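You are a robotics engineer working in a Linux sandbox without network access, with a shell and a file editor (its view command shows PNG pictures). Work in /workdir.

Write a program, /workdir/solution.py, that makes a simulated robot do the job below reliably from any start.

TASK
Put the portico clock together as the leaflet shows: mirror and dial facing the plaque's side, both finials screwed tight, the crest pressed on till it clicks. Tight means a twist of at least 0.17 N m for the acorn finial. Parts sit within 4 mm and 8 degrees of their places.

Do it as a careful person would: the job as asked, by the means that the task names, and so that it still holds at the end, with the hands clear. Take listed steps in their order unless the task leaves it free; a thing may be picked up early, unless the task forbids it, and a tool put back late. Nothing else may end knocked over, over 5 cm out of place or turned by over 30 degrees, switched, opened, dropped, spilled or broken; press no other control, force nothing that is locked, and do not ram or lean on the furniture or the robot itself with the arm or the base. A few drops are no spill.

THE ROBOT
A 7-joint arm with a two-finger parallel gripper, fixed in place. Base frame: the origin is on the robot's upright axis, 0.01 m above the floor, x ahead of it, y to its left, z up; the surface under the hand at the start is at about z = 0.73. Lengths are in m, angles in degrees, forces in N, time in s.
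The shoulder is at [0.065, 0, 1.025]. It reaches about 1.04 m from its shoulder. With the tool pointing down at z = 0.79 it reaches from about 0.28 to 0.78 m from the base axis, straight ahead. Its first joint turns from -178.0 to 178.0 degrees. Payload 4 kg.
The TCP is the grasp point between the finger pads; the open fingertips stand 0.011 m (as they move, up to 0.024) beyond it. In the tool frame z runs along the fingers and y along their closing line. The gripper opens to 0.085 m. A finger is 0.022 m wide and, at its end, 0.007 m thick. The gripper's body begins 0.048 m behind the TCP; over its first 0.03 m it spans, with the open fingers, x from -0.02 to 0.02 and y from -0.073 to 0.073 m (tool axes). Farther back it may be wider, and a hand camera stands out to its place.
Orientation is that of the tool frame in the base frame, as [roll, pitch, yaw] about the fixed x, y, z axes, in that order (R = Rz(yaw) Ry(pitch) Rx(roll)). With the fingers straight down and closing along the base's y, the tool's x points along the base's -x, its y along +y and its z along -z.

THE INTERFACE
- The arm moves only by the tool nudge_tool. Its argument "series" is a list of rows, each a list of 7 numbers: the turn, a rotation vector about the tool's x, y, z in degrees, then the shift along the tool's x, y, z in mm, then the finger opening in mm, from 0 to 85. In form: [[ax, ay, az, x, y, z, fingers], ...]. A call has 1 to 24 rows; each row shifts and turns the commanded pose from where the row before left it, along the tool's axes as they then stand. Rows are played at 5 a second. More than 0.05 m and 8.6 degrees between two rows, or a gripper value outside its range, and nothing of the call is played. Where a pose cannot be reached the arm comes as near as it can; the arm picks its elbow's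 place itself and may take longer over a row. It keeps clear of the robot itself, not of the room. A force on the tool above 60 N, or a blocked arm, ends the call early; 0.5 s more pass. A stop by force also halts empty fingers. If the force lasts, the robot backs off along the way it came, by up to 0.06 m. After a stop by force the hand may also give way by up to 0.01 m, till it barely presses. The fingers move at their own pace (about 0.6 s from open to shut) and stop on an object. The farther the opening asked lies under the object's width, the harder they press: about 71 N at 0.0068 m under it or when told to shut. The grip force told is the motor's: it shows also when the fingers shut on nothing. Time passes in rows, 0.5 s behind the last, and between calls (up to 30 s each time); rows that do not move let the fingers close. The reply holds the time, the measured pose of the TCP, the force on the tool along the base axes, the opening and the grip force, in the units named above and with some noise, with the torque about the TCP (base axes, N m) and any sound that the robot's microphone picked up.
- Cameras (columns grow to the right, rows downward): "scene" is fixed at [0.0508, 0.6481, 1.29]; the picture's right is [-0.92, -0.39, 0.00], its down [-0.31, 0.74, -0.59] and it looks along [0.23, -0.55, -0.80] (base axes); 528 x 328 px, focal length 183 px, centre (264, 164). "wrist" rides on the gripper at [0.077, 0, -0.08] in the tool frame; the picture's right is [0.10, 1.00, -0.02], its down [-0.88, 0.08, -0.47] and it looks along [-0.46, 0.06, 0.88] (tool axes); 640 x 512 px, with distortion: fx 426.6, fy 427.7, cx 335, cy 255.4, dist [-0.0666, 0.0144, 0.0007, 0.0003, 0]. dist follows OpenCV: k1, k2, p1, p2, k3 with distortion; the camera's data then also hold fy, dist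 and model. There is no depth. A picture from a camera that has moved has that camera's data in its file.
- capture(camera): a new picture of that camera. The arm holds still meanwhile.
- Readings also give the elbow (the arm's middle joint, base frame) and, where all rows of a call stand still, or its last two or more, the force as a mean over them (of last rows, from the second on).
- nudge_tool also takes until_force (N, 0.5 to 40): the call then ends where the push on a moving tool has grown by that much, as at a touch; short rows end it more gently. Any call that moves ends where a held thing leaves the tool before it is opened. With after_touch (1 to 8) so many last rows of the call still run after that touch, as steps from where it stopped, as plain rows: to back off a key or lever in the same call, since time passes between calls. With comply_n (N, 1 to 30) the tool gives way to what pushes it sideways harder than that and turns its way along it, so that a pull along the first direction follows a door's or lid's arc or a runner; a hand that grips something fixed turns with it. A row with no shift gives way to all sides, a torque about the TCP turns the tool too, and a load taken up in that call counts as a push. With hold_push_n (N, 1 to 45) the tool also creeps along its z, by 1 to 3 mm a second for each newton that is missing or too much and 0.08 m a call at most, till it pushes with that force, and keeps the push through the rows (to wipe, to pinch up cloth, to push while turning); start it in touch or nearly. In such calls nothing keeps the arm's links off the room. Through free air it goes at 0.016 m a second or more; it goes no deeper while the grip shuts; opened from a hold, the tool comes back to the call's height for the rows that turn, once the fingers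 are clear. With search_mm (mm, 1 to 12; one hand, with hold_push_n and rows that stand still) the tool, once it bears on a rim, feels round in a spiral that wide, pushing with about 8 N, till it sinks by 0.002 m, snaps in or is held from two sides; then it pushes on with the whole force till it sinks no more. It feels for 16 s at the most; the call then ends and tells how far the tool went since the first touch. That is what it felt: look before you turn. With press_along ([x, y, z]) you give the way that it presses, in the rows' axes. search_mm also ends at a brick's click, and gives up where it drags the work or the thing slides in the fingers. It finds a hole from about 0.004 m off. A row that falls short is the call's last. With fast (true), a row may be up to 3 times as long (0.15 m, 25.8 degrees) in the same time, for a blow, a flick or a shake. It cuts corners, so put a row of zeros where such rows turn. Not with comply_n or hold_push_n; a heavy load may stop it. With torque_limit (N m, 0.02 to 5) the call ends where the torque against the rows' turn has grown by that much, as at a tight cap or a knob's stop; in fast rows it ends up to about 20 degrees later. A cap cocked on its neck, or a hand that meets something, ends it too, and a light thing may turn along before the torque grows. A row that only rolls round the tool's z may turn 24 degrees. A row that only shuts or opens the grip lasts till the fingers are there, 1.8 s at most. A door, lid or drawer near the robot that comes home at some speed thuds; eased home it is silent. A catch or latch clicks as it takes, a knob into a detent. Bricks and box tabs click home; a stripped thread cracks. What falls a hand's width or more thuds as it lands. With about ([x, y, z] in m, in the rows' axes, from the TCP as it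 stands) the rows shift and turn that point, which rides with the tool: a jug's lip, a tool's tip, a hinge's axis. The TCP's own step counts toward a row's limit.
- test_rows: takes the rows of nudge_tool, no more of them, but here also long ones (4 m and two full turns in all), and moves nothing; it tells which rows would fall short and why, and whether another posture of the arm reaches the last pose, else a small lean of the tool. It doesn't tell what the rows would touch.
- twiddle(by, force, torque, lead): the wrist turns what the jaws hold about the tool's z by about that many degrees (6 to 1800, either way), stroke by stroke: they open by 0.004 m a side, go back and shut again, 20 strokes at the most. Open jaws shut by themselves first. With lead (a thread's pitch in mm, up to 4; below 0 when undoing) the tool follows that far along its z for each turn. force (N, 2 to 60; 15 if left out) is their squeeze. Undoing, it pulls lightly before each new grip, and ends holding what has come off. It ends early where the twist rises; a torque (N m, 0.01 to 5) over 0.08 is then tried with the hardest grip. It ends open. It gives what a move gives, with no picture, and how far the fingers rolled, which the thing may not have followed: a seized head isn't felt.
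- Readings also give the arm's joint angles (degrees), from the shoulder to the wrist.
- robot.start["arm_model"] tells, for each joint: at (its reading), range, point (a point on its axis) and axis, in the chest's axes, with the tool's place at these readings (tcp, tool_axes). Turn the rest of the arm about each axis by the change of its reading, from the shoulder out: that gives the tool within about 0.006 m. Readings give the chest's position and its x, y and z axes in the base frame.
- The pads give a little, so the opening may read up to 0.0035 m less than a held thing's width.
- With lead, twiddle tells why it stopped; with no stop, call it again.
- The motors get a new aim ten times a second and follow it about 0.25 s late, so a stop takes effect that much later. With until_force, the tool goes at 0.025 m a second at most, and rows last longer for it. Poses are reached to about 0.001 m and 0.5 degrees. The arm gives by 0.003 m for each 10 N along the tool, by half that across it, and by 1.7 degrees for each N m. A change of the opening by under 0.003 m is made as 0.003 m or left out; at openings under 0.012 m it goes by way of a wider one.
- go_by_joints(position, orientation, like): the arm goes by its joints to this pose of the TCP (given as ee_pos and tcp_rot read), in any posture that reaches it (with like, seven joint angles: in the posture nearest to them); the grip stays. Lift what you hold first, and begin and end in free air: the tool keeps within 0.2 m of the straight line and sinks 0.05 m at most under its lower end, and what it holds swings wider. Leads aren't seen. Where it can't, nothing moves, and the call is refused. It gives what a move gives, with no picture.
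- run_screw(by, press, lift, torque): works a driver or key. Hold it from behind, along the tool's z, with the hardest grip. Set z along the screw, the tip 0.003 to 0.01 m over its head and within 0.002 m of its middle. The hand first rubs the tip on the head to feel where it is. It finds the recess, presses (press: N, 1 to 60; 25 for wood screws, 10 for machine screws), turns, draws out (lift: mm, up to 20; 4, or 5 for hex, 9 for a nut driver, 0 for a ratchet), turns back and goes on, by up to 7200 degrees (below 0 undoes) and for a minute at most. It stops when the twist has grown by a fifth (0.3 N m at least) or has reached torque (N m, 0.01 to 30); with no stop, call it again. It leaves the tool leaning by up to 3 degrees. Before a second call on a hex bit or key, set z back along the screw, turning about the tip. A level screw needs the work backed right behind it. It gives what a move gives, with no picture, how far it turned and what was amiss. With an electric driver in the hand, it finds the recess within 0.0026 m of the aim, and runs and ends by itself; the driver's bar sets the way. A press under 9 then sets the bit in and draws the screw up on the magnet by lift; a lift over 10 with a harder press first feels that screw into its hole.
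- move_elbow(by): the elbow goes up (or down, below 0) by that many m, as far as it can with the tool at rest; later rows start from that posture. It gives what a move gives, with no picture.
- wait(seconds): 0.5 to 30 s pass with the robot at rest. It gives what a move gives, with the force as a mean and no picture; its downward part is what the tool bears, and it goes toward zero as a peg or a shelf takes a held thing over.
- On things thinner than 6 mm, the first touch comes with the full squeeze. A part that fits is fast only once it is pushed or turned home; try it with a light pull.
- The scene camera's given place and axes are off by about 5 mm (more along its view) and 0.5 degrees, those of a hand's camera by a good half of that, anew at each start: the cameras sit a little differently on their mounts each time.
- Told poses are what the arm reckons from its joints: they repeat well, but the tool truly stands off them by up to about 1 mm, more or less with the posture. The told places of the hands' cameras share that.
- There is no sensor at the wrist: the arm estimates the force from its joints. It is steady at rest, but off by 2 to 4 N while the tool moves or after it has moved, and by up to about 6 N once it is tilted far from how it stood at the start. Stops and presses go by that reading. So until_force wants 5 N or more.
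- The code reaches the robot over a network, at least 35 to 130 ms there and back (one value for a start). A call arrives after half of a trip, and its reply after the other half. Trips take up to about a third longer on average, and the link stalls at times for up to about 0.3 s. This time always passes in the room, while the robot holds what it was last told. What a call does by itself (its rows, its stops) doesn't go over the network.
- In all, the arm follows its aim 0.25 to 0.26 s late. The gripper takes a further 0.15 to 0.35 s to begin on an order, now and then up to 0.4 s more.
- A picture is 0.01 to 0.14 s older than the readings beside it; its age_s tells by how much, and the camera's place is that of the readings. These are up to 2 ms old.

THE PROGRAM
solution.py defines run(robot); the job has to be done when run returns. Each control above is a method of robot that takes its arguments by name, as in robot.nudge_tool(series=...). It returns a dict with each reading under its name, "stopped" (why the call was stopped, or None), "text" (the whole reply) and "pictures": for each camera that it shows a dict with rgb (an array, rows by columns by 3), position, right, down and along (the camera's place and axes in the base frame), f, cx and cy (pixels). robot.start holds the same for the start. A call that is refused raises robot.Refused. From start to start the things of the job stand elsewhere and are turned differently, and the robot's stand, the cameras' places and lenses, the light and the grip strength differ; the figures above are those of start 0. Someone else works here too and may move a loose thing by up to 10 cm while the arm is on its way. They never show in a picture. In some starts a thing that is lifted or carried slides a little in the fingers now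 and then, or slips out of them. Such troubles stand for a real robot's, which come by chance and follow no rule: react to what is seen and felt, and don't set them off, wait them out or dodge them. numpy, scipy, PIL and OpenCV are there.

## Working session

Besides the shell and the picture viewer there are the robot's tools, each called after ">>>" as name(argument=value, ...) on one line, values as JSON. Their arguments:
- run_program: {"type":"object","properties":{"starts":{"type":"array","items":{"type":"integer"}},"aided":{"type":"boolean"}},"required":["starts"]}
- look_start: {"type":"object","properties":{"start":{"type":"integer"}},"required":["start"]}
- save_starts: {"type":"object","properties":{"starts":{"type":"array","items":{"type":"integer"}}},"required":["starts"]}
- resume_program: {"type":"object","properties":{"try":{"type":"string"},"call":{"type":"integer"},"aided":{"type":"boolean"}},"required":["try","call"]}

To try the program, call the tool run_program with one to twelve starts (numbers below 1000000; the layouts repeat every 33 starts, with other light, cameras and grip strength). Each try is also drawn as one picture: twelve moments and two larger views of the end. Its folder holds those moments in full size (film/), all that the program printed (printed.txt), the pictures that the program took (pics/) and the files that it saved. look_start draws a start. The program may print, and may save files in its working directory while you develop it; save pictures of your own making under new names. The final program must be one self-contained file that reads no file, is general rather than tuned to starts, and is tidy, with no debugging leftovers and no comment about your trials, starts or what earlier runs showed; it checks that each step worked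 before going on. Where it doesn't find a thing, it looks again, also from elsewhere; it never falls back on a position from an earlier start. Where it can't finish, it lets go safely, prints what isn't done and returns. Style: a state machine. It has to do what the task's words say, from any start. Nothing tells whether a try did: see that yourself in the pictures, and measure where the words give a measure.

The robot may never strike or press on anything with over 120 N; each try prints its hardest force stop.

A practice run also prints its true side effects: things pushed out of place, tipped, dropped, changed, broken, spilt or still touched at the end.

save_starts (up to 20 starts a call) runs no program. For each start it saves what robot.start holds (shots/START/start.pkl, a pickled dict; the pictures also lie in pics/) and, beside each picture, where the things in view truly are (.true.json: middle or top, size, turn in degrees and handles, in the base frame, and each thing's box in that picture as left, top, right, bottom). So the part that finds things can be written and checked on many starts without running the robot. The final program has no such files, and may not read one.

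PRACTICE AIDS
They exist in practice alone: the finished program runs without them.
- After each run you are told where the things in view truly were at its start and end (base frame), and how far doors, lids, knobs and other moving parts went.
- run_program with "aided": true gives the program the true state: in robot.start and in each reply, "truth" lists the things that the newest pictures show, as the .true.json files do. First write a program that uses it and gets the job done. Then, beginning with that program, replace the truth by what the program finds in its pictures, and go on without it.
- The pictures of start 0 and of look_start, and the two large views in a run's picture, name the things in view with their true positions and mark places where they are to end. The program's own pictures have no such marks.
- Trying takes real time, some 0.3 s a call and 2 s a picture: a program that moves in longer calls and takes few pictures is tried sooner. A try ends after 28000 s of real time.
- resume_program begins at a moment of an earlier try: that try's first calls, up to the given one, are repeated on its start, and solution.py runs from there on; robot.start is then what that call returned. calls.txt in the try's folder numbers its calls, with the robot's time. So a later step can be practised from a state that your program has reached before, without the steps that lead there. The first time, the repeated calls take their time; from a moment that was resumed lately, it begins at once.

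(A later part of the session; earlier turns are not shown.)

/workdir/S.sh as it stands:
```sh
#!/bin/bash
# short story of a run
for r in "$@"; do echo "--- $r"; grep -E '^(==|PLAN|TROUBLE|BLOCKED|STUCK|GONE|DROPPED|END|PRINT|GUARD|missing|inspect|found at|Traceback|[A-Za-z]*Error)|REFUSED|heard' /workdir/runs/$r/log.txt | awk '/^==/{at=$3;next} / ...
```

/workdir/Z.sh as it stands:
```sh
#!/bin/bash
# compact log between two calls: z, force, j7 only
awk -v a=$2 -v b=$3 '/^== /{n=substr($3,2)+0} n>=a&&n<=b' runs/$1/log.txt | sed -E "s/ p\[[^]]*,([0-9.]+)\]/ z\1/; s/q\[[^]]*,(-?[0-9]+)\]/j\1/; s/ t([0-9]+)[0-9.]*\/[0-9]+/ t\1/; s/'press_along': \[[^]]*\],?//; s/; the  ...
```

>>> run_program(starts=[165,166,167,168,169,170,171,172,173,174], aided=true)

```text
start 165: the program ran to its end; ended at 2006 s after 778 calls; force stops 0; side effects: none; picture: runs/031_start165/film.png
truly, at the start (base frame, m): clock plinth middle [0.515, 0.468, 0.816], turned 76.0 degrees; round column base middle [0.641, 0.152, 0.739], turned -48.0 degrees; alabaster column middle [0.249, 0.506, 0.771], turned -134.0 degrees; square capital middle [0.182, 0.446, 0.739], turned -29.0 degrees; round column base middle [0.342, 0.433, 0.739], turned -30.0 degrees; alabaster column middle [0.418, 0.285, 0.771], turned 84.0 degrees; square capital middle [0.137, 0.561, 0.739], turned 41.0 degrees; clock bridge middle [0.269, 0.327, 0.756], turned -56.0 degrees; clock mirror middle [0.192, 0.602, 0.802], turned 151.0 degrees; blue urn middle [0.36, 0.622, 0.76], turned 169.0 degrees; clock drum middle [0.719, 0.161, 0.785], turned 123.0 degrees; acorn finial middle [0.22, 0.726, 0.741], turned 98.0 degrees; acorn finial middle [0.567, 0.241, 0.741], turned -93.0 degrees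; pine cone crest middle [0.403, 0.362, 0.741], turned 44.0 degrees; bridge rest middle [0.291, 0.325, 0.738], turned -9.0 degrees; mirror holder middle [0.227, 0.596, 0.749], turned -31.0 degrees
truly, at the end (base frame, m): clock plinth middle [0.481, 0.441, 0.816], turned 93.0 degrees; round column base middle [0.484, 0.363, 0.771], turned 15.0 degrees; alabaster column middle [0.477, 0.519, 0.821], turned -149.0 degrees; round column base middle [0.477, 0.518, 0.771], turned 137.0 degrees; alabaster column middle [0.484, 0.363, 0.821], turned 107.0 degrees; clock bridge middle [0.48, 0.441, 0.892], turned 92.0 degrees; clock mirror middle [0.459, 0.44, 0.819], turned 92.0 degrees; clock drum middle [0.719, 0.161, 0.785], turned 123.0 degrees; acorn finial middle [0.477, 0.519, 0.91], turned 162.0 degrees; acorn finial middle [0.484, 0.363, 0.91], turned 158.0 degrees; pine cone crest middle [0.403, 0.362, 0.741], turned 44.0 degrees; movement holder middle [0.735, 0.297, 0.746], turned 6.0 degrees; bridge rest middle [0.291, 0.325, 0.738], turned -9.0 degrees
2 left

start 166: the program ran to its end; ended at 1404 s after 568 calls; force stops 0; side effects: none; picture: runs/031_start166/film.png
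truly, at the start (base frame, m): clock plinth middle [0.56, 0.252, 0.812], turned -29.0 degrees; round column base middle [0.684, 0.009, 0.742], turned -5.0 degrees; alabaster column middle [0.377, 0.343, 0.772], turned -57.0 degrees; square capital middle [0.814, 0.168, 0.742], turned 63.0 degrees; round column base middle [0.323, 0.326, 0.742], turned 94.0 degrees; alabaster column middle [0.656, -0.093, 0.772], turned -78.0 degrees; square capital middle [0.326, 0.498, 0.742], turned -131.0 degrees; clock bridge middle [0.435, 0.188, 0.761], turned -64.0 degrees; clock mirror middle [0.472, 0.575, 0.8], turned 129.0 degrees; blue urn middle [0.675, 0.324, 0.761], turned 18.0 degrees; clock drum middle [0.872, 0.034, 0.785], turned 101.0 degrees; acorn finial middle [0.28, 0.454, 0.745], turned -2.0 degrees; acorn finial middle [0.626, -0.009, 0.745], turned -124.0 degrees; pine cone crest middle [0.637, 0.392, 0.745], turned 147.0 degrees; bridge rest middle [0.417, 0.217, 0.742], turned -50.0 degrees; mirror holder middle [0.495, 0.546, 0.752], turned -51.0 degrees
truly, at the end (base frame, m): clock plinth middle [0.561, 0.253, 0.812], turned -28.0 degrees; alabaster column middle [0.5, 0.286, 0.817], turned -75.0 degrees; alabaster column middle [0.624, 0.219, 0.817], turned 96.0 degrees; clock bridge middle [0.562, 0.252, 0.881], turned 151.0 degrees; clock mirror middle [0.57, 0.27, 0.815], turned -28.0 degrees; blue urn middle [0.553, 0.238, 0.792], turned -137.0 degrees; clock drum middle [0.562, 0.252, 0.931], turned -29.0 degrees; acorn finial middle [0.499, 0.286, 0.897], turned -85.0 degrees; acorn finial middle [0.624, 0.219, 0.897], turned -122.0 degrees; pine cone crest middle [0.562, 0.252, 0.991], turned 107.0 degrees; bridge rest middle [0.417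, 0.217, 0.742], turned -50.0 degrees
0 left

start 167: the program ran to its end; ended at 1581 s after 612 calls; force stops 0; side effects: none; picture: runs/031_start167/film.png
truly, at the start (base frame, m): clock plinth middle [0.628, 0.391, 0.823], turned -138.0 degrees; round column base middle [0.53, 0.708, 0.753], turned -88.0 degrees; alabaster column middle [0.278, 0.56, 0.783], turned -148.0 degrees; square capital middle [0.364, 0.553, 0.753], turned 113.0 degrees; round column base middle [0.803, 0.257, 0.753], turned -80.0 degrees; alabaster column middle [0.681, 0.011, 0.783], turned 124.0 degrees; square capital middle [0.608, 0.226, 0.753], turned -142.0 degrees; clock bridge middle [0.436, 0.332, 0.77], turned -60.0 degrees; clock mirror middle [0.399, 0.601, 0.811], turned 135.0 degrees; blue urn middle [0.322, 0.511, 0.772], turned 46.0 degrees; clock drum middle [0.559, 0.084, 0.796], turned -88.0 degrees; acorn finial middle [0.661, 0.15, 0.756], turned 101.0 degrees; pine cone crest middle [0.499, 0.158, 0.755], turned 162.0 degrees; movement holder middle [0.78, 0.112, 0.76], turned -87.0 degrees; bridge rest middle [0.415, 0.3, 0.752], turned -83.0 degrees
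truly, at the end (base frame, m): clock plinth middle [0.554, 0.31, 0.823], turned -161.0 degrees; round column base middle [0.487, 0.286, 0.783], turned 102.0 degrees; alabaster column middle [0.487, 0.286, 0.828], turned 148.0 degrees; alabaster column middle [0.621, 0.333, 0.828], turned 128.0 degrees; clock bridge middle [0.555, 0.31, 0.893], turned -161.0 degrees; clock mirror middle [0.561, 0.291, 0.826], turned -161.0 degrees; clock drum middle [0.555, 0.309, 0.944], turned -162.0 degrees; acorn finial middle [0.487, 0.286, 0.91], turned -89.0 degrees; acorn finial middle [0.621, 0.333, 0.91], turned -65.0 degrees; pine cone crest middle [0.555, 0.309, 1.004], turned 108.0 degrees; bridge rest middle [0.415, 0.3, 0.753], turned -86.0 degrees
0 left

start 168: the program ran to its end; ended at 1481 s after 582 calls; force stops 0; side effects: none; picture: runs/031_start168/film.png
truly, at the start (base frame, m): clock plinth middle [0.397, 0.434, 0.824], turned 48.0 degrees; round column base middle [0.513, 0.184, 0.755], turned 180.0 degrees; alabaster column middle [-0.017, 0.559, 0.785], turned -92.0 degrees; square capital middle [0.408, 0.141, 0.755], turned 86.0 degrees; round column base middle [0.194, 0.466, 0.755], turned -132.0 degrees; alabaster column middle [0.331, 0.185, 0.785], turned -35.0 degrees; square capital middle [0.104, 0.502, 0.755], turned -94.0 degrees; clock bridge middle [0.189, 0.309, 0.774], turned 131.0 degrees; clock mirror middle [0.228, 0.644, 0.812], turned 146.0 degrees; blue urn middle [0.16, 0.731, 0.774], turned -164.0 degrees; clock drum middle [0.578, 0.048, 0.797], turned 174.0 degrees; acorn finial middle [0.069, 0.65, 0.758], turned -35.0 degrees; acorn finial middle [0.482, 0.252, 0.758], turned 70.0 degrees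; pine cone crest middle [0.579, 0.287, 0.772], turned 36.0 degrees; bridge rest middle [0.212, 0.305, 0.754], turned -54.0 degrees; movement holder middle [0.619, 0.302, 0.762], turned -18.0 degrees
truly, at the end (base frame, m): clock plinth middle [0.399, 0.433, 0.824], turned 43.0 degrees; round column base middle [0.45, 0.481, 0.785], turned 25.0 degrees; clock bridge middle [0.399, 0.432, 0.893], turned -137.0 degrees; clock mirror middle [0.386, 0.447, 0.827], turned 43.0 degrees; clock drum middle [0.399, 0.432, 0.943], turned 43.0 degrees; acorn finial middle [0.348, 0.385, 0.909], turned -144.0 degrees; acorn finial middle [0.45, 0.481, 0.909], turned -64.0 degrees; pine cone crest middle [0.399, 0.432, 1.003], turned 148.0 degrees; leaflet middle [0.507, 0.665, 0.89], turned -44.0 degrees
0 left

start 169: the program ran to its end; ended at 1288 s after 473 calls; force stops 0; side effects: none; picture: runs/031_start169/film.png
truly, at the start (base frame, m): clock plinth middle [0.613, 0.271, 0.824], turned -59.0 degrees; round column base middle [0.355, 0.481, 0.745], turned 75.0 degrees; alabaster column middle [0.264, 0.581, 0.779], turned 73.0 degrees; square capital middle [0.573, -0.054, 0.745], turned 37.0 degrees; round column base middle [0.346, 0.402, 0.745], turned -160.0 degrees; alabaster column middle [0.761, 0.061, 0.779], turned -24.0 degrees; square capital middle [0.616, -0.136, 0.745], turned -178.0 degrees; clock bridge middle [0.434, 0.272, 0.759], turned 119.0 degrees; clock mirror middle [0.433, 0.529, 0.81], turned -43.0 degrees; blue urn middle [0.39, 0.447, 0.749], turned 155.0 degrees; clock drum middle [0.716, -0.098, 0.809], turned -149.0 degrees; acorn finial middle [0.574, 0.504, 0.748], turned 166.0 degrees; acorn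 finial middle [0.344, 0.261, 0.748], turned 70.0 degrees; pine cone crest middle [0.632, -0.07, 0.748], turned 161.0 degrees; bridge rest middle [0.435, 0.175, 0.744], turned -62.0 degrees; movement holder middle [0.701, -0.011, 0.753], turned -60.0 degrees
truly, at the end (base frame, m): clock plinth middle [0.612, 0.273, 0.824], turned -61.0 degrees; round column base middle [0.65, 0.204, 0.779], turned 128.0 degrees; alabaster column middle [0.575, 0.342, 0.829], turned 37.0 degrees; round column base middle [0.575, 0.342, 0.779], turned 174.0 degrees; alabaster column middle [0.65, 0.203, 0.829], turned -3.0 degrees; clock bridge middle [0.612, 0.272, 0.901], turned 119.0 degrees; blue urn middle [0.596, 0.264, 0.801], turned 19.0 degrees; clock drum middle [0.612, 0.272, 0.957], turned -62.0 degrees; acorn finial middle [0.575, 0.342, 0.919], turned -169.0 degrees; acorn finial middle [0.65, 0.203, 0.919], turned 151.0 degrees; pine cone crest middle [0.612, 0.272, 1.025], turned -167.0 degrees; leaflet middle [0.802, 0.425, 0.874], turned -59.0 degrees
0 left

start 170: the program ran to its end; ended at 1481 s after 538 calls; force stops 0; side effects: none; picture: runs/031_start170/film.png
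truly, at the start (base frame, m): clock plinth middle [0.415, 0.511, 0.831], turned -131.0 degrees; round column base middle [0.269, 0.497, 0.757], turned 12.0 degrees; alabaster column middle [0.223, 0.538, 0.788], turned 49.0 degrees; square capital middle [0.147, 0.577, 0.757], turned 151.0 degrees; round column base middle [0.841, 0.381, 0.757], turned 160.0 degrees; alabaster column middle [0.596, 0.161, 0.788], turned -115.0 degrees; square capital middle [0.528, 0.323, 0.757], turned 110.0 degrees; clock bridge middle [0.377, 0.291, 0.776], turned 167.0 degrees; clock mirror middle [0.275, 0.705, 0.818], turned 93.0 degrees; blue urn middle [0.114, 0.618, 0.777], turned 25.0 degrees; clock drum middle [0.636, 0.073, 0.802], turned 67.0 degrees; acorn finial middle [0.564, 0.448, 0.759], turned 5.0 degrees; acorn finial middle [0.615, 0.481, 0.759], turned 171.0 degrees; pine cone crest middle [0.631, 0.176, 0.759], turned 19.0 degrees; bridge rest middle [0.394, 0.27, 0.756], turned -44.0 degrees; mirror holder middle [0.265, 0.68, 0.767], turned -83.0 degrees
truly, at the end (base frame, m): clock plinth middle [0.396, 0.468, 0.831], turned -130.0 degrees; clock bridge middle [0.396, 0.469, 0.904], turned 49.0 degrees; blue urn middle [0.382, 0.48, 0.809], turned 39.0 degrees; clock drum middle [0.396, 0.469, 0.957], turned -131.0 degrees; acorn finial middle [0.444, 0.525, 0.921], turned 139.0 degrees; acorn finial middle [0.347, 0.411, 0.921], turned 137.0 degrees; pine cone crest middle [0.396, 0.469, 1.021], turned 139.0 degrees
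0 left

start 171: the program ran to its end; ended at 1468 s after 551 calls; force stops 0; side effects: none; picture: runs/031_start171/film.png
truly, at the start (base frame, m): clock plinth middle [0.609, 0.386, 0.824], turned 164.0 degrees; round column base middle [0.277, 0.408, 0.748], turned -78.0 degrees; alabaster column middle [0.281, 0.47, 0.781], turned 130.0 degrees; square capital middle [0.486, 0.102, 0.748], turned -145.0 degrees; round column base middle [0.378, 0.42, 0.748], turned 138.0 degrees; alabaster column middle [0.634, -0.091, 0.781], turned -132.0 degrees; square capital middle [0.664, -0.031, 0.748], turned -146.0 degrees; clock bridge middle [0.463, 0.273, 0.767], turned -19.0 degrees; clock mirror middle [0.433, 0.588, 0.811], turned 149.0 degrees; blue urn middle [0.231, 0.575, 0.769], turned 130.0 degrees; clock drum middle [0.542, 0.068, 0.794], turned 39.0 degrees; acorn finial middle [0.195, 0.613, 0.751], turned -180.0 degrees; acorn finial middle [0.619, 0.208, 0.751], turned -144.0 degrees; pine cone crest middle [0.697, 0.252, 0.751], turned 92.0 degrees; bridge rest middle [0.434, 0.293, 0.747], turned -43.0 degrees
truly, at the end (base frame, m): clock plinth middle [0.543, 0.361, 0.824], turned 154.0 degrees; round column base middle [0.475, 0.394, 0.781], turned 98.0 degrees; alabaster column middle [0.474, 0.395, 0.829], turned -37.0 degrees; clock bridge middle [0.544, 0.361, 0.899], turned 154.0 degrees; clock drum middle [0.544, 0.361, 0.954], turned 154.0 degrees; acorn finial middle [0.474, 0.394, 0.917], turned -165.0 degrees; acorn finial middle [0.613, 0.327, 0.917], turned -155.0 degrees; pine cone crest middle [0.544, 0.361, 1.019], turned -159.0 degrees; bridge rest middle [0.434, 0.293, 0.747], turned -43.0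 degrees
0 left

start 172: the program ran to its end; ended at 2028 s after 812 calls; force stops 0; side effects: portico finial1 on the floor; picture: runs/031_start172/film.png
truly, at the start (base frame, m): clock plinth middle [0.474, 0.42, 0.808], turned -35.0 degrees; round column base middle [0.814, 0.508, 0.738], turned -115.0 degrees; alabaster column middle [0.268, 0.479, 0.768], turned 144.0 degrees; square capital middle [0.033, 0.617, 0.738], turned 73.0 degrees; round column base middle [0.564, 0.249, 0.738], turned -153.0 degrees; alabaster column middle [0.703, 0.487, 0.768], turned -85.0 degrees; square capital middle [0.243, 0.411, 0.738], turned -6.0 degrees; clock bridge middle [0.378, 0.306, 0.753], turned 153.0 degrees; clock mirror middle [0.252, 0.648, 0.796], turned 172.0 degrees; blue urn middle [0.561, 0.53, 0.757], turned 148.0 degrees; clock drum middle [0.52, 0.231, 0.781], turned 140.0 degrees; acorn finial middle [0.132, 0.521, 0.74], turned -167.0 degrees; acorn finial middle [0.623, 0.42, 0.74], turned -114.0 degrees; pine cone crest middle [0.651, 0.033, 0.74], turned -74.0 degrees; bridge rest middle [0.379, 0.267, 0.737], turned -26.0 degrees; movement holder middle [0.691, 0.245, 0.744], turned -53.0 degrees
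truly, at the end (base frame, m): clock plinth middle [0.472, 0.419, 0.808], turned -34.0 degrees; round column base middle [0.413, 0.459, 0.768], turned 63.0 degrees; clock bridge middle [0.471, 0.418, 0.879], turned 145.0 degrees; clock mirror middle [0.483, 0.434, 0.811], turned -34.0 degrees; clock drum middle [0.52, 0.231, 0.781], turned 140.0 degrees; acorn finial middle [0.413, 0.459, 0.895], turned 10.0 degrees; mirror holder middle [0.29, 0.643, 0.747], turned -8.0 degrees; leaflet middle [0.565, 0.76, 0.86], turned -47.0 degrees
3 left

start 173: the program ran to its end; ended at 1355 s after 522 calls; force stops 0; side effects: none; picture: runs/031_start173/film.png
truly, at the start (base frame, m): clock plinth middle [0.45, 0.513, 0.81], turned -111.0 degrees; round column base middle [0.241, 0.648, 0.739], turned 62.0 degrees; alabaster column middle [0.044, 0.596, 0.769], turned -22.0 degrees; square capital middle [0.594, 0.46, 0.739], turned -112.0 degrees; round column base middle [0.507, 0.271, 0.739], turned -20.0 degrees; alabaster column middle [0.573, 0.383, 0.769], turned -6.0 degrees; square capital middle [0.352, 0.517, 0.739], turned 129.0 degrees; clock bridge middle [0.33, 0.371, 0.758], turned 145.0 degrees; clock mirror middle [0.343, 0.777, 0.798], turned 147.0 degrees; blue urn middle [0.204, 0.538, 0.758], turned 152.0 degrees; clock drum middle [0.652, 0.177, 0.782], turned 109.0 degrees; acorn finial middle [0.213, 0.455, 0.742], turned -129.0 degrees; acorn finial middle [0.718, 0.232, 0.741], turned 0.0 degrees; pine cone crest middle [0.611, 0.126, 0.741], turned 7.0 degrees; bridge rest middle [0.347, 0.387, 0.739], turned -45.0 degrees
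truly, at the end (base frame, m): clock plinth middle [0.452, 0.439, 0.81], turned -98.0 degrees; clock bridge middle [0.452, 0.439, 0.88], turned 81.0 degrees; blue urn middle [0.435, 0.441, 0.79], turned 106.0 degrees; clock drum middle [0.452, 0.439, 0.931], turned -99.0 degrees; acorn finial middle [0.463, 0.51, 0.897], turned 58.0 degrees; acorn finial middle [0.442, 0.368, 0.897], turned 123.0 degrees; pine cone crest middle [0.452, 0.439, 0.992], turned 140.0 degrees; bridge rest middle [0.339, 0.376, 0.739], turned -56.0 degrees
0 left

start 174: the program ran to its end; ended at 1489 s after 545 calls; force stops 0; side effects: none; picture: runs/031_start174/film.png
truly, at the start (base frame, m): clock plinth middle [0.353, 0.517, 0.821], turned -7.0 degrees; round column base middle [0.023, 0.586, 0.744], turned 97.0 degrees; alabaster column middle [0.491, 0.388, 0.777], turned 19.0 degrees; square capital middle [0.554, 0.282, 0.744], turned 5.0 degrees; round column base middle [0.176, 0.376, 0.744], turned -32.0 degrees; alabaster column middle [0.429, 0.335, 0.777], turned 78.0 degrees; square capital middle [0.181, 0.547, 0.744], turned 127.0 degrees; clock bridge middle [0.326, 0.311, 0.76], turned -38.0 degrees; clock mirror middle [0.107, 0.703, 0.808], turned 168.0 degrees; blue urn middle [0.133, 0.417, 0.765], turned 25.0 degrees; clock drum middle [0.472, 0.614, 0.791], turned 69.0 degrees; acorn finial middle [-0.043, 0.624, 0.747], turned -139.0 degrees; acorn finial middle [0.643, 0.204, 0.747], turned -176.0 degrees; pine cone crest middle [0.61, 0.529, 0.746], turned 65.0 degrees; bridge rest middle [0.301, 0.371, 0.743], turned -32.0 degrees; mirror holder middle [0.147, 0.695, 0.754], turned -12.0 degrees
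truly, at the end (base frame, m): clock plinth middle [0.354, 0.516, 0.821], turned -11.0 degrees; round column base middle [0.277, 0.53, 0.777], turned 23.0 degrees; clock bridge middle [0.354, 0.517, 0.897], turned 169.0 degrees; clock mirror middle [0.357, 0.537, 0.824], turned -11.0 degrees; blue urn middle [0.35, 0.498, 0.799], turned -28.0 degrees; clock drum middle [0.354, 0.516, 0.953], turned -11.0 degrees; acorn finial middle [0.277, 0.53, 0.915], turned 130.0 degrees; acorn finial middle [0.43, 0.501, 0.915], turned 105.0 degrees; pine cone crest middle [0.354, 0.516, 1.019], turned -51.0 degrees; bridge rest middle [0.302, 0.372, 0.743], turned -31.0 degrees
0 left
```

```bash
cd /workdir; ./S.sh 031_start165 031_start172
```

```text
--- 031_start165
  @0 missing [] holders 2
 urn<plinth,0,> urn mirror R@96 base base<base,0,> base I0.7 column capital bridge finial<finial,102,> finial R@357 B I0.63 finial<finial,102,> finial B I0.6 drum drum<None>
  @512 missing [] holders 3
 drum drum<None> R@567
  @567 missing [drum] holders 3
 drum<None> R@635
  @635 missing [] holders 3
 drum drum<None>
  @693 missing [] holders 3
 drum drum<None>
  @747 PRINT Not done: drum, crest
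  @747 END 2 left; calls 749 sim 2005.7 real 2830 cpu 478 rss 402
--- 031_start172
  @0 missing [] holders 3
 urn mirror base base<base,0,>
  @143 TROUBLE CARRY the part slipped out of the fingers
 base column capital bridge S12.3 S11.7 S2.9 I0.67 finial<finial,102,> finial [#345 thud ]
  @344 TROUBLE CARRY the part slipped out of the fingers
 finial<finial,102,> finial B finial<finial,102,> R@460 [#467 thud ]
  @460 TROUBLE CARRY the part slipped out of the fingers
 [#468 thud] R@468 finial<None>
  @477 missing [finial] holders 3
 finial<None>
  @556 missing [finial] holders 3
 finial<None> R@633
  @633 missing [finial] holders 3
 finial<None>
  @714 missing [finial] holders 3
 finial<None>
  @791 PRINT Not done: finial, drum, crest
  @791 END 3 left; calls 793 sim 2027.5 real 2678 cpu 452 rss 401
```

```bash
cd /workdir; ./S.sh 031_start166 031_start167 031_start168 031_start169 031_start170 031_start171 031_start173 031_start174
```

```text
--- 031_start166
  @0 missing [] holders 2
 urn mirror base column capital bridge finial<finial,102,> finial B I0.65 finial<finial,102,> finial B I0.7 drum B F crest<crest,83,> crest R@551 [#560 snap]
  @564 PRINT The clock is put together.
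  @564 END 0 left; calls 566 sim 1404.1 real 2244 cpu 202 rss 330
--- 031_start167
  @0 missing [] holders 2
 urn<bridge,7,>
  @58 TROUBLE PICK the bridge isnt where it was seen
 urn<bridge,7,> urn<plinth,0,> urn mirror base I0.65 column capital bridge finial<finial,102,> finial B I0.66 finial<finial,102,> finial B I0.58 drum crest<crest,83,> crest R@593 [#604 snap]
  @608 PRINT The clock is put together.
  @608 END 0 left; calls 610 sim 1580.8 real 2334 cpu 210 rss 336
--- 031_start168
  @0 missing [] holders 2
 urn mirror S5.6 S5.4 S4.5 S4.5 I0.76 base column R@161 capital bridge finial<finial,102,> finial B I0.7 finial<finial,102,>
  @405 TROUBLE LIFT the part slipped out of the fingers
 finial<finial,102,>
  @436 TROUBLE SET_DOWN the part slipped out of the fingers
 finial B I0.59 drum crest [#567 snap] I0.62
  @576 PRINT The clock is put together.
  @576 END 0 left; calls 577 sim 1481.2 real 2352 cpu 204 rss 331
--- 031_start169
  @0 missing [] holders 3
 urn mirror base I0.58 column capital bridge finial<finial,102,> finial B finial<finial,102,> finial F
  @379 TROUBLE INSERT the finial didnt find its rod or socket
 B drum crest [#466 snap]
  @470 PRINT The clock is put together.
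  @470 END 0 left; calls 472 sim 1287.8 real 2071 cpu 195 rss 334
--- 031_start170
  @0 missing [] holders 2
 urn<plinth,0,> urn mirror S3.2 S3.1 S2.9 S2.9 base column capital bridge S10.5 finial<finial,102,> finial B finial<finial,102,>
  @424 TROUBLE CARRY the part slipped out of the fingers
 finial B drum crest [#531 snap]
  @535 PRINT The clock is put together.
  @535 END 0 left; calls 537 sim 1481.0 real 2342 cpu 200 rss 330
--- 031_start171
  @0 missing [] holders 2
 urn<plinth,0,> urn mirror base R@163 column capital bridge finial<finial,102,> finial B finial<finial,102,> finial F
  @396 TROUBLE INSERT the finial didnt find its rod or socket
 F
  @404 TROUBLE INSERT the finial didnt find its rod or socket
 B drum crest<crest,83,>
  @481 TROUBLE PICK the crest isnt where it was seen
 crest<crest,83,> crest [#543 snap ]
  @547 PRINT The clock is put together.
  @547 END 0 left; calls 549 sim 1467.7 real 2217 cpu 205 rss 333
--- 031_start173
  @0 missing [] holders 2
 urn<bridge,1,> urn<plinth,0,> urn mirror B F I0.7 base column capital bridge finial<finial,102,> finial B finial<finial,102,> finial B drum crest [#515 snap]
  @519 PRINT The clock is put together.
  @519 END 0 left; calls 521 sim 1355.1 real 2125 cpu 203 rss 325
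--- 031_start174
  @0 missing [] holders 2
 urn mirror base column capital bridge S12.0 finial<finial,102,> finial B finial<finial,102,> finial R@360 B drum crest<crest,91,> crest [#476 thud ]
  @475 TROUBLE CARRY the part slipped out of the fingers
 crest<crest,83,> crest [#532 snap]
  @536 PRINT The clock is put together.
  @536 END 0 left; calls 538 sim 1489.0 real 2287 cpu 204 rss 322
```

```bash
cd /workdir; ./Z.sh 031_start165 490 520 170 | head -70; grep -n "PLAN" runs/031_start165/log.txt | tail -12
```

```text
== CHOOSE @497
PLAN drum ('drum', True, 0, 36, [0.0, 0.0, 0.0, 0.0, 0.0])
  #498 nudge9  t1332 z0.89 F[-0.2,-1.6,-1.4] M0.42 w38.4/0 j-85 
  #500 nudge24  t1338 z0.82 F[-0.2,-0.6,-0.5] M0.17 w38.4/0 j4 
  #501 nudge24  t1343 z0.8739 F[0.2,-0.5,-0.3] M0.02 w38.4/0 j97 
  #502 nudge5  t1345 z0.8985 F[0.1,1.1,-0.8] M-0.11 w38.4/0 j117 
  #504 nudge9  t1352 z1.0106 F[0.5,0.6,-0.4] M-0.02 w38.4/0 j134 
  #506 nudge24  t1358 z0.9581 F[0.9,-0.9,-1.9] M0.29 w38.4/0 j47 
  #507 nudge24  t1363 z0.9513 F[-0.9,-1.1,-2.4] M0.32 w38.4/0 j-47 
  #508 nudge2  t1364 z0.953 F[0.5,-1.2,-0.9] M0.36 w38.4/0 j-56 
  #510 nudge24  t1370 z0.9581 F[0.6,-2.5,-0.6] M0.12 w38.4/0 j-11 
  #511 nudge9  t1372 z1.0254 F[0.3,-0.4,0.2] M0.09 w38.4/0 j15 
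== CHOOSE @512
PLAN drum None
== SURVEY @512
  #513 nudge21  t1386 z1.086 F[-0.5,-1.3,-0.7] M0.23 w38.4/0 j-89 
  #515 nudge5  t1387 z1.0898 F[-0.4,-1.5,-0.2] M0.11 w38.4/0 j-85 
  #517 nudge5  t1389 z1.0897 F[0.0,-2.1,-0.1] M-0.02 w38.4/0 j-83 
  #519 nudge5  t1391 z1.0898 F[0.2,-1.4,0.0] M0.01 w38.4/0 j-81 
  #521 nudge5  t1393 z1.0895 F[-0.2,-1.1,-0.3] M0.05 w38.4/0 j-79 
  #522 go_by  t1395 z1.0901 F[-0.4,-1.2,-1.1] M0.01 w38.4/0 j-90 
  #524 nudge5  t1397 z1.0896 F[0.9,-1.9,-0.6] M0.19 w38.4/0 j-87 
  #526 nudge24  t1403 z1.0919 F[-0.4,-1.4,-0.4] M0.1 w38.4/0 j-2 
  #527 nudge22  t1408 z1.0902 F[-0.3,-1.1,-0.5] M0.23 w38.4/0 j80 
  #529 nudge6  t1410 z1.0903 F[-1.2,-1.8,0.0] M0.15 w38.4/0 j78 
  #530 go_by  t1412 z1.0902 F[-0.8,-1.9,-1.5] M0.07 w38.4/0 j89 
  #532 nudge6  t1415 z1.0903 F[0.2,-1.2,-0.5] M0.05 w38.4/0 j87 
  #534 nudge6  t1417 z1.0892 F[0.6,-1.4,0.3] M0.24 w38.4/0 j86 
  #536 nudge6  t1419 z1.0897 F[0.3,-1.4,-0.1] M0.06 w38.4/0 j84 
  #538 nudge6  t1421 z1.0901 F[0.0,-2.0,-0.3] M0.14 w38.4/0 j82 
  #540 nudge15  t1425 z1.0902 F[-1.2,-1.5,-0.7] M0.18 w38.4/0 j26 
  #542 nudge8  t1427 z1.0904 F[1.7,-1.3,-1.4] M0.4 w38.4/0 j29 
  #544 nudge8  t1429 z1.0903 F[0.2,-1.2,-0.8] M0.41 w38.4/0 j30 
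  #546 nudge9  t1433 z1.0897 F[-0.4,-0.3,-2.2] M0.33 w38.4/0 j32 
  #548 nudge7  t1435 z1.0893 F[-1.1,0.3,-1.9] M0.25 w38.4/0 j33 
  #550 nudge7  t1437 z1.0891 F[-0.3,0.3,-1.1] M0.14 w38.4/0 j35 
clock 0.59 [0.4,0.2,0.0,0.0,0.0,-0.1]
missing [] holders 3
755:PLAN finial ('finial', False, 102, 24, [3.4, 37.0, 53.0, 0.5, 0.3])
784:PLAN finial ('finial', True, 12, 24, [1.7, 12.0, 0.0, 0.2, 0.8])
791:PLAN finial ('finial', True, 0, 24, [1.4, 0.0, 0.0, 0.0, 0.8])
886:PLAN drum ('drum', True, 0, 36, [0.0, 0.0, 0.0, 0.0, 0.0])
903:PLAN drum None
947:PLAN drum ('drum', True, 0, 36, [0.0, 0.0, 0.0, 0.0, 0.0])
965:PLAN drum None
1047:PLAN drum None
1100:PLAN drum ('drum', True, 0, 36, [0.0, 0.0, 0.0, 0.0, 0.0])
1118:PLAN drum None
1162:PLAN drum ('drum', True, 0, 36, [0.0, 0.0, 0.0, 0.0, 0.0])
1179:PLAN drum None
```

```bash
cd /workdir; cat dev/m64_errands.py
```

```text
# ------------------------------------------------------------------------------------------------
# Deciding what to move next
# ------------------------------------------------------------------------------------------------
# How far from the shoulder the rods, the plinth's middle and the wrist may be for all steps to be in reach.
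ROD_REACH, MIDDLE_REACH, WRIST_REACH = 0.66, 0.645, 0.7
# The hand has to lean to lower a base past urn and mirror, which puts the wrist at one of these places (mm).
WRIST_PLACES = np.array([(ROD_X, -200, 0), (ROD_X + 140, 140, 0)])
EASY_REACH = 0.53
LATE = ("finial", "drum", "crest")  # taken when the clock already stands tall
MAX_TILT = {"finial": 1, "crest": 46}
# How costly a visit may be: a comfortable one, and one that is taken for want of a better.
LIMITS = (3.5, 12)


class Errands:
    """Plans transfers: onto the clock, to a spot for a new grasp, or out of the way."""

    def __init__(self, scene):
        self.scene, self.kinematics, self.planner = scene, scene.kinematics, GraspPlanner(scene.router)
        self.berth = None

    def next_transfer(self, steps):
        """The next transfer toward one of the steps, which take the same kind of part; or None."""
        scene = self.scene
        stretches = [self.kinematics.outreach(part.middle) - WRIST_REACH for part in scene.parts if part.kind == "mirror"]
        for stretch in [stretch for stretch in stretches if stretch > 0] + [0]:
            transfer = not scene.clock.seats and self.overreach(scene.clock, stretch) > 0 and self.bring_plinth_near(stretch)
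            if transfer:
                return transfer
        self.berth = fallback = None
        for part in scene.parts:
            transfer = self.next_for(part, steps) if part.kind == steps[0].kind else None
            if transfer and transfer.step:
                return transfer
            fallback = fallback or transfer
        return fallback

    def adjusted(self, transfer, T, grasp_pose):
        """The transfer ending at a new tool pose, after the part has slipped or the clock has shifted."""
        grasp = Grasp(grasp_pose, transfer.grasp.width)
        place = self.planner.place(grasp, [T @ inv(grasp_pose)], self.scene.obstacles(), transfer.depth + HOVER, LIMITS[1])
        if place is None:
            raise Trouble("the hand has no room at the part's place as it holds it now")
        return replace(transfer, grasp=grasp, place=place)

    def next_for(self, thing, steps):
        """The next transfer on a part's way to one of the steps, or None."""
        steps = sorted(steps, key=lambda step: norm(self.seats(step)[0][:3, 3] - thing.middle))
        for limit, step in itertools.product(LIMITS, steps):
            upright = thing.at(np.eye(4))
            access = functools.partial(self.access, upright, step, limit=limit)
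            if access(self.scene.obstacles(thing)):
                transfer = self.unblocked(thing, functools.partial(self.toward, thing, step, limit=limit))
            else:
                transfer = self.unblocked(thing, access)
            if transfer:
                return transfer
        return None

    def unblocked(self, thing, plan, waiting=()):
        """What `plan` finds among the obstacles, or else a transfer that takes a part out of its way."""
        scene, waiting = self.scene, (*waiting, thing)
        transfer = plan(scene.obstacles(thing))
        movable = [other for other in scene.parts if other not in waiting]
        while not transfer and movable and len(waiting) < 3:
            wish = plan(scene.obstacles(thing, *movable))
            if not wish:
                break
            blocker = min(movable, key=functools.partial(self.room_beside, wish))
            if self.room_beside(wish, blocker) >= Obstacles.FAR:
                break
            transfer = self.away(blocker, waiting)
            movable.remove(blocker)
        return transfer

    def room_beside(self, transfer, other):
        obstacles = Obstacles(other.cloud, 0)
        return min(min(*obstacles.hand_room(T, visit.opening), obstacles.arm_room(T, *self.kinematics.forward(visit.posture)[1:]))
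                   for visit in (transfer.pick, transfer.place) if visit for T in (visit.pose, visit.standoff))

    def seats(self, step):
        clock = self.scene.clock
        return [clock.pose @ pose(rot(UP, turn), np.array(step.seat) * MM * clock.scale) for turn in step.turns]

    def access(self, thing, step, obstacles, limit):
        """The second half of a transfer: some way to put the part in its place."""
        for cost, (grasp, *_) in grasp_families(thing, (0, 0, 1), MAX_TILT.get(thing.kind, 92)):
            place = self.planner.place(grasp, self.seats(step), obstacles, step.depth * thing.scale + HOVER, limit)
            if place and min(obstacles.hand_height(shifted(grasp.pose, obstacles.table * UP), grasp.width)) > MM:
                return Transfer(thing, grasp, None, place, cost)
        return None

    def toward(self, thing, step, obstacles, limit, regrasps=2):
        """The first transfer of the shortest chain that takes the part to its place."""
        direct = self.planner.transfer(thing, self.seats(step), obstacles, step.depth * thing.scale + HOVER,
                                       limit, MAX_TILT.get(thing.kind, 92))
        if direct:
            return replace(direct, step=step, depth=step.depth * thing.scale)
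        for further, up, spot in itertools.product(range(regrasps), self.rests(thing), self.spots(thing) if regrasps else ()):
            first = self.set_down(thing, up, spot, obstacles, limit)
            if first and self.toward(thing.at(first.target).rested(up, spot[2]), step, obstacles, limit, further):
                return first
        return None

    @staticmethod
    def rests(thing):
        """The ways up to set a part down: those nearer to upright, but not on a peg, and last the present one."""
        spins = {"bridge": (0, 180), "mirror": (0,), "drum": (0,)}.get(thing.kind, range(0, 360, 90))
        if thing.kind in ROUND and abs(thing.up[2]) < 0.9:
            spins = [bearing(thing.up) - 90]
        ups = {tuple((rot(UP, spin) @ up).round(6)) for up in RESTS[thing.kind] for spin in spins
               if up[2] < 0.99 or thing.kind not in ("urn", "crest")}
        present = min(ups, key=lambda up: angle_between(up, thing.up))
        nearer = [up for up in ups if angle_between(up, UP) < angle_between(present, UP) - 30]
        return [*sorted(nearer, key=lambda up: -up[2]), present]

    def spots(self, thing, shunned=()):
        """A few free places on the table within easy reach, the best first."""
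        scene = self.scene
        breadth = min(thing.radius, 0.05)
        floor = scene.surroundings.floor(scene.everything)
        cells = scene.surroundings.centres((floor > breadth + 0.02)[None])
        taken = [scene.obstacles(thing).sparse] + [berth.cloud for berth in self.sweep(self.berth)]
        room = cKDTree(np.concatenate(taken)[:, :2]).query(cells[:, :2])[0] - breadth
        costs = 0.08 / room.clip(0.001, 0.14) + (abs(self.kinematics.outreach(cells) - EASY_REACH) / 0.13) ** 4
        costs += norm(cells - thing.middle) + 0.02 / floor[floor > breadth + 0.02]
        for other in shunned:
            costs += 20 * (other.radius + 0.15 - norm((cells - other.middle)[:, :2])).clip(0)
        spots = []
        for i in np.argsort(costs):
            if room[i] > 0.015 and len(spots) < 4 and all(norm(cells[i] - spot) > 0.08 for spot in spots):
                spots.append(cells[i])
        return [tuple(spot) for spot in spots]

    @functools.lru_cache(64)
    def set_down(self, thing, up, spot, obstacles, limit):
        """A transfer to a spot on the table; a lying part will point roughly at the robot.

        The hand can tip a part by little more than a right angle there: the part drops the rest of the way.
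        The mirror would topple, and is stood leaning a little toward the hand instead."""
        tipping = angle_between(up, thing.up)
        short = -1 * (tipping > 45) if thing.kind == "mirror" else np.clip(tipping - 90, 0, 12)
        resting = thing.at(pose(turning(rot(np.cross(up, thing.up), short) @ up, UP)))
        centred = shifted(resting.pose, -np.r_[resting.middle[:2], resting.bottom])
        inward = bearing(self.kinematics.shoulder - spot) - bearing(resting.pose[:3, 2])
        turns = range(-75, 76, 15) if abs(up[2]) < 0.99 else range(0, 360, 15)
        targets = [pose(rot(UP, inward + turn), spot) @ centred for turn in turns]
        targets = [T for T in targets if obstacles.load_room(thing.at(T).cloud) > 10 * MM]
        return self.planner.transfer(thing, targets, obstacles, HOVER, limit) if targets else None

    def away(self, thing, waiting):
        """A transfer that takes a part away from the clock and from the parts that wait for room."""
        def plan(obstacles):
            options = itertools.product(LIMITS, self.spots(thing, (self.scene.clock, *waiting)))
            return next(filter(None, (self.set_down(thing, self.rests(thing)[-1], spot, obstacles, limit)
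                                      for limit, spot in options)), None)

        return self.unblocked(thing, plan, waiting)

    def shove(self, kind):
        """A push on a part that can't be gripped where it lies, or else on the clock beside it; or None."""
        scene = self.scene
        plans = (self.unblocked(pushed, functools.partial(self.push_apart, part, pushed))
                 for part in scene.parts if part.kind == kind for pushed in (part, scene.clock))
        return next(filter(None, plans), None)

    def push_apart(self, part, pushed, obstacles):
        """The push that leaves the part the least hemmed in, if there is one that helps."""
        scene, obstacles = self.scene, obstacles.around(*pushed.middle[:2], 0.22 + pushed.radius)
        walls = thinned_cloud(obstacles.points if pushed is part else pushed.cloud, 5 * MM) - part.bottom * UP
        walls, footprint = walls[walls[:, 2] > 4 * MM], cKDTree(part.cloud[:, :2])
        body, floor = thinned_cloud(pushed.cloud, 3 * MM) + 4 * MM * UP, scene.surroundings.floor(scene.everything)
        least = min(0.7 * obstacles.load_room(body), 3 * MM)

        def awkwardness(shift):
            moved = pushed.moved(pose(None, shift))
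            apart = footprint.query((walls - shift if pushed is part else walls + shift)[:, :2])[0]
            far = abs(self.kinematics.outreach(moved.middle) - EASY_REACH) / 0.18
            barred = floor[scene.surroundings.index(moved.middle)[1:]] < 0.04 or (pushed is not part and self.overreach(moved) > 0)
            return ((walls[:, 2].clip(max=0.12) + 0.03) / (apart + 0.01)).max(initial=0) + far ** 3 + 9 * barred * shift.any()

        shifts = [length * heading(direction) for length in (0.03, 0.06, 0.1) for direction in range(0, 360, 10)]
        for shift in sorted(shifts, key=awkwardness):
            if awkwardness(shift) > awkwardness(0 * shift) - 0.4:
                break
            free = all(obstacles.load_room(body + by) > least for by in np.linspace(shift, 0, 12))
            transfer = free and self.planner.push(pushed, shift, obstacles, LIMITS[1])
            if transfer:
                return transfer
        return None

    def overreach(self, clock, stretch=0):
        """How much too far away the clock stands, if the mirror is `stretch` beyond the wrist's reach."""
        def outreach(places):
            return self.kinematics.outreach(clock.placed(places * MM))

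        wrist = max(outreach(WRIST_PLACES * [side, 1, 1]).min() for side in (1, -1))
        if stretch:  # the hand leans out to take the mirror, and so has its wrist behind the slot
            wrist = max(wrist, outreach((36 + stretch / MM) * EY))
        return max(wrist - WRIST_REACH, *outreach(np.outer([-ROD_X, 0, ROD_X], EX)) - [ROD_REACH, MIDDLE_REACH, ROD_REACH])

    def sweep(self, berth):
        clock = self.scene.clock
        return [] if berth is None else [clock.at(blend(clock.pose, berth, t)) for t in (0.33, 0.67, 1)]

    def in_the_way(self, berth):
        """The things that the plinth would come close to on its way to a berth."""
        def apart(clock, thing):
            return norm((abs(clock.local(thing.core[::5]))[:, :2] - clock.shape.solids[0].high[:2]).clip(0)).min()

        def needed(thing):
            return min((40 if thing.kind in LATE else 12) * MM, 0.9 * apart(self.scene.clock, thing))

        return [thing for thing in self.scene.things if norm(thing.middle - berth[:3, 3]) < 0.25 + thing.radius
                and min(apart(clock, thing) for clock in self.sweep(berth)) <= needed(thing)]

    def berths(self, stretch):
        """Places within reach to slide the plinth to, those with the least ado first."""
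        scene, clock, options = self.scene, self.scene.clock, []
        steps = np.arange(-0.16, 0.161, 0.01)
        for x, y, turn in itertools.product(steps, steps, range(-45, 46, 9)):
            berth = pose(rot(UP, turn) @ clock.pose[:3, :3], clock.pose[:3, 3] + [x, y, 0])
            if -0.03 < self.overreach(clock.at(berth), stretch) < -6 * MM:
                options.append((math.hypot(x, y) / 0.03 + abs(turn) / 60 + (abs(turn) > 30), berth))
        floor, clear = scene.surroundings.floor(scene.everything), []
        for cost, berth in sorted(options, key=lambda option: option[0])[:500]:
            under = scene.surroundings.area(clock.at(berth).placed(clock.shape.hull))
            if len(clear) < 60 and np.mean(floor[under] > 0) > 0.98:
                hit = self.in_the_way(berth)
                clear += [(cost + len(hit), berth)] * all(thing in scene.parts for thing in hit)
        return [berth for _, berth in sorted(clear, key=lambda option: option[0])]

    def slide(self, obstacles):
        """A transfer that draws the plinth to its berth by the urn's socket."""
        clock, best = self.scene.clock, None
        socket_place = pose(None, np.array([0, SOCKET_Y, 0]) * MM * clock.scale)
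        own = clock.cloud[norm((clock.cloud - (clock.pose @ socket_place)[:3, 3])[:, :2]) > 25 * MM]
        for cost, (grasp,) in grasp_families(clock, (0, 0, 1), 35):
            grasp = Grasp(socket_place @ grasp.pose, grasp.width)
            pick = self.planner.place(grasp, [clock.pose], obstacles.plus(own), 0, LIMITS[1])
            place = pick and self.planner.place(
                grasp, [self.berth], obstacles.plus(apply(self.berth @ inv(clock.pose), own)), 0, LIMITS[1])
            if place and self.scene.router.line(pick.pose, place.pose, pick.posture):
                transfer = Transfer(clock, grasp, pick, place, cost + pick.cost + place.cost)
                best = transfer if best is None or transfer.cost < best.cost else best
            if best and cost > best.cost - 0.5:
                break
        return best

    def bring_plinth_near(self, stretch):
        """The next transfer toward having the plinth within reach, or None."""
        pending = self.berth is not None and np.greater(gap(self.berth, self.scene.clock.pose), (8 * MM, 4)).any()
        for self.berth in [self.berth] * bool(pending) + self.berths(stretch)[:12:3]:
            blockers = self.in_the_way(self.berth)
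            transfer = self.away(blockers[0], ()) if blockers else self.unblocked(self.scene.clock, self.slide)
            if transfer:
                return transfer
        return None
```

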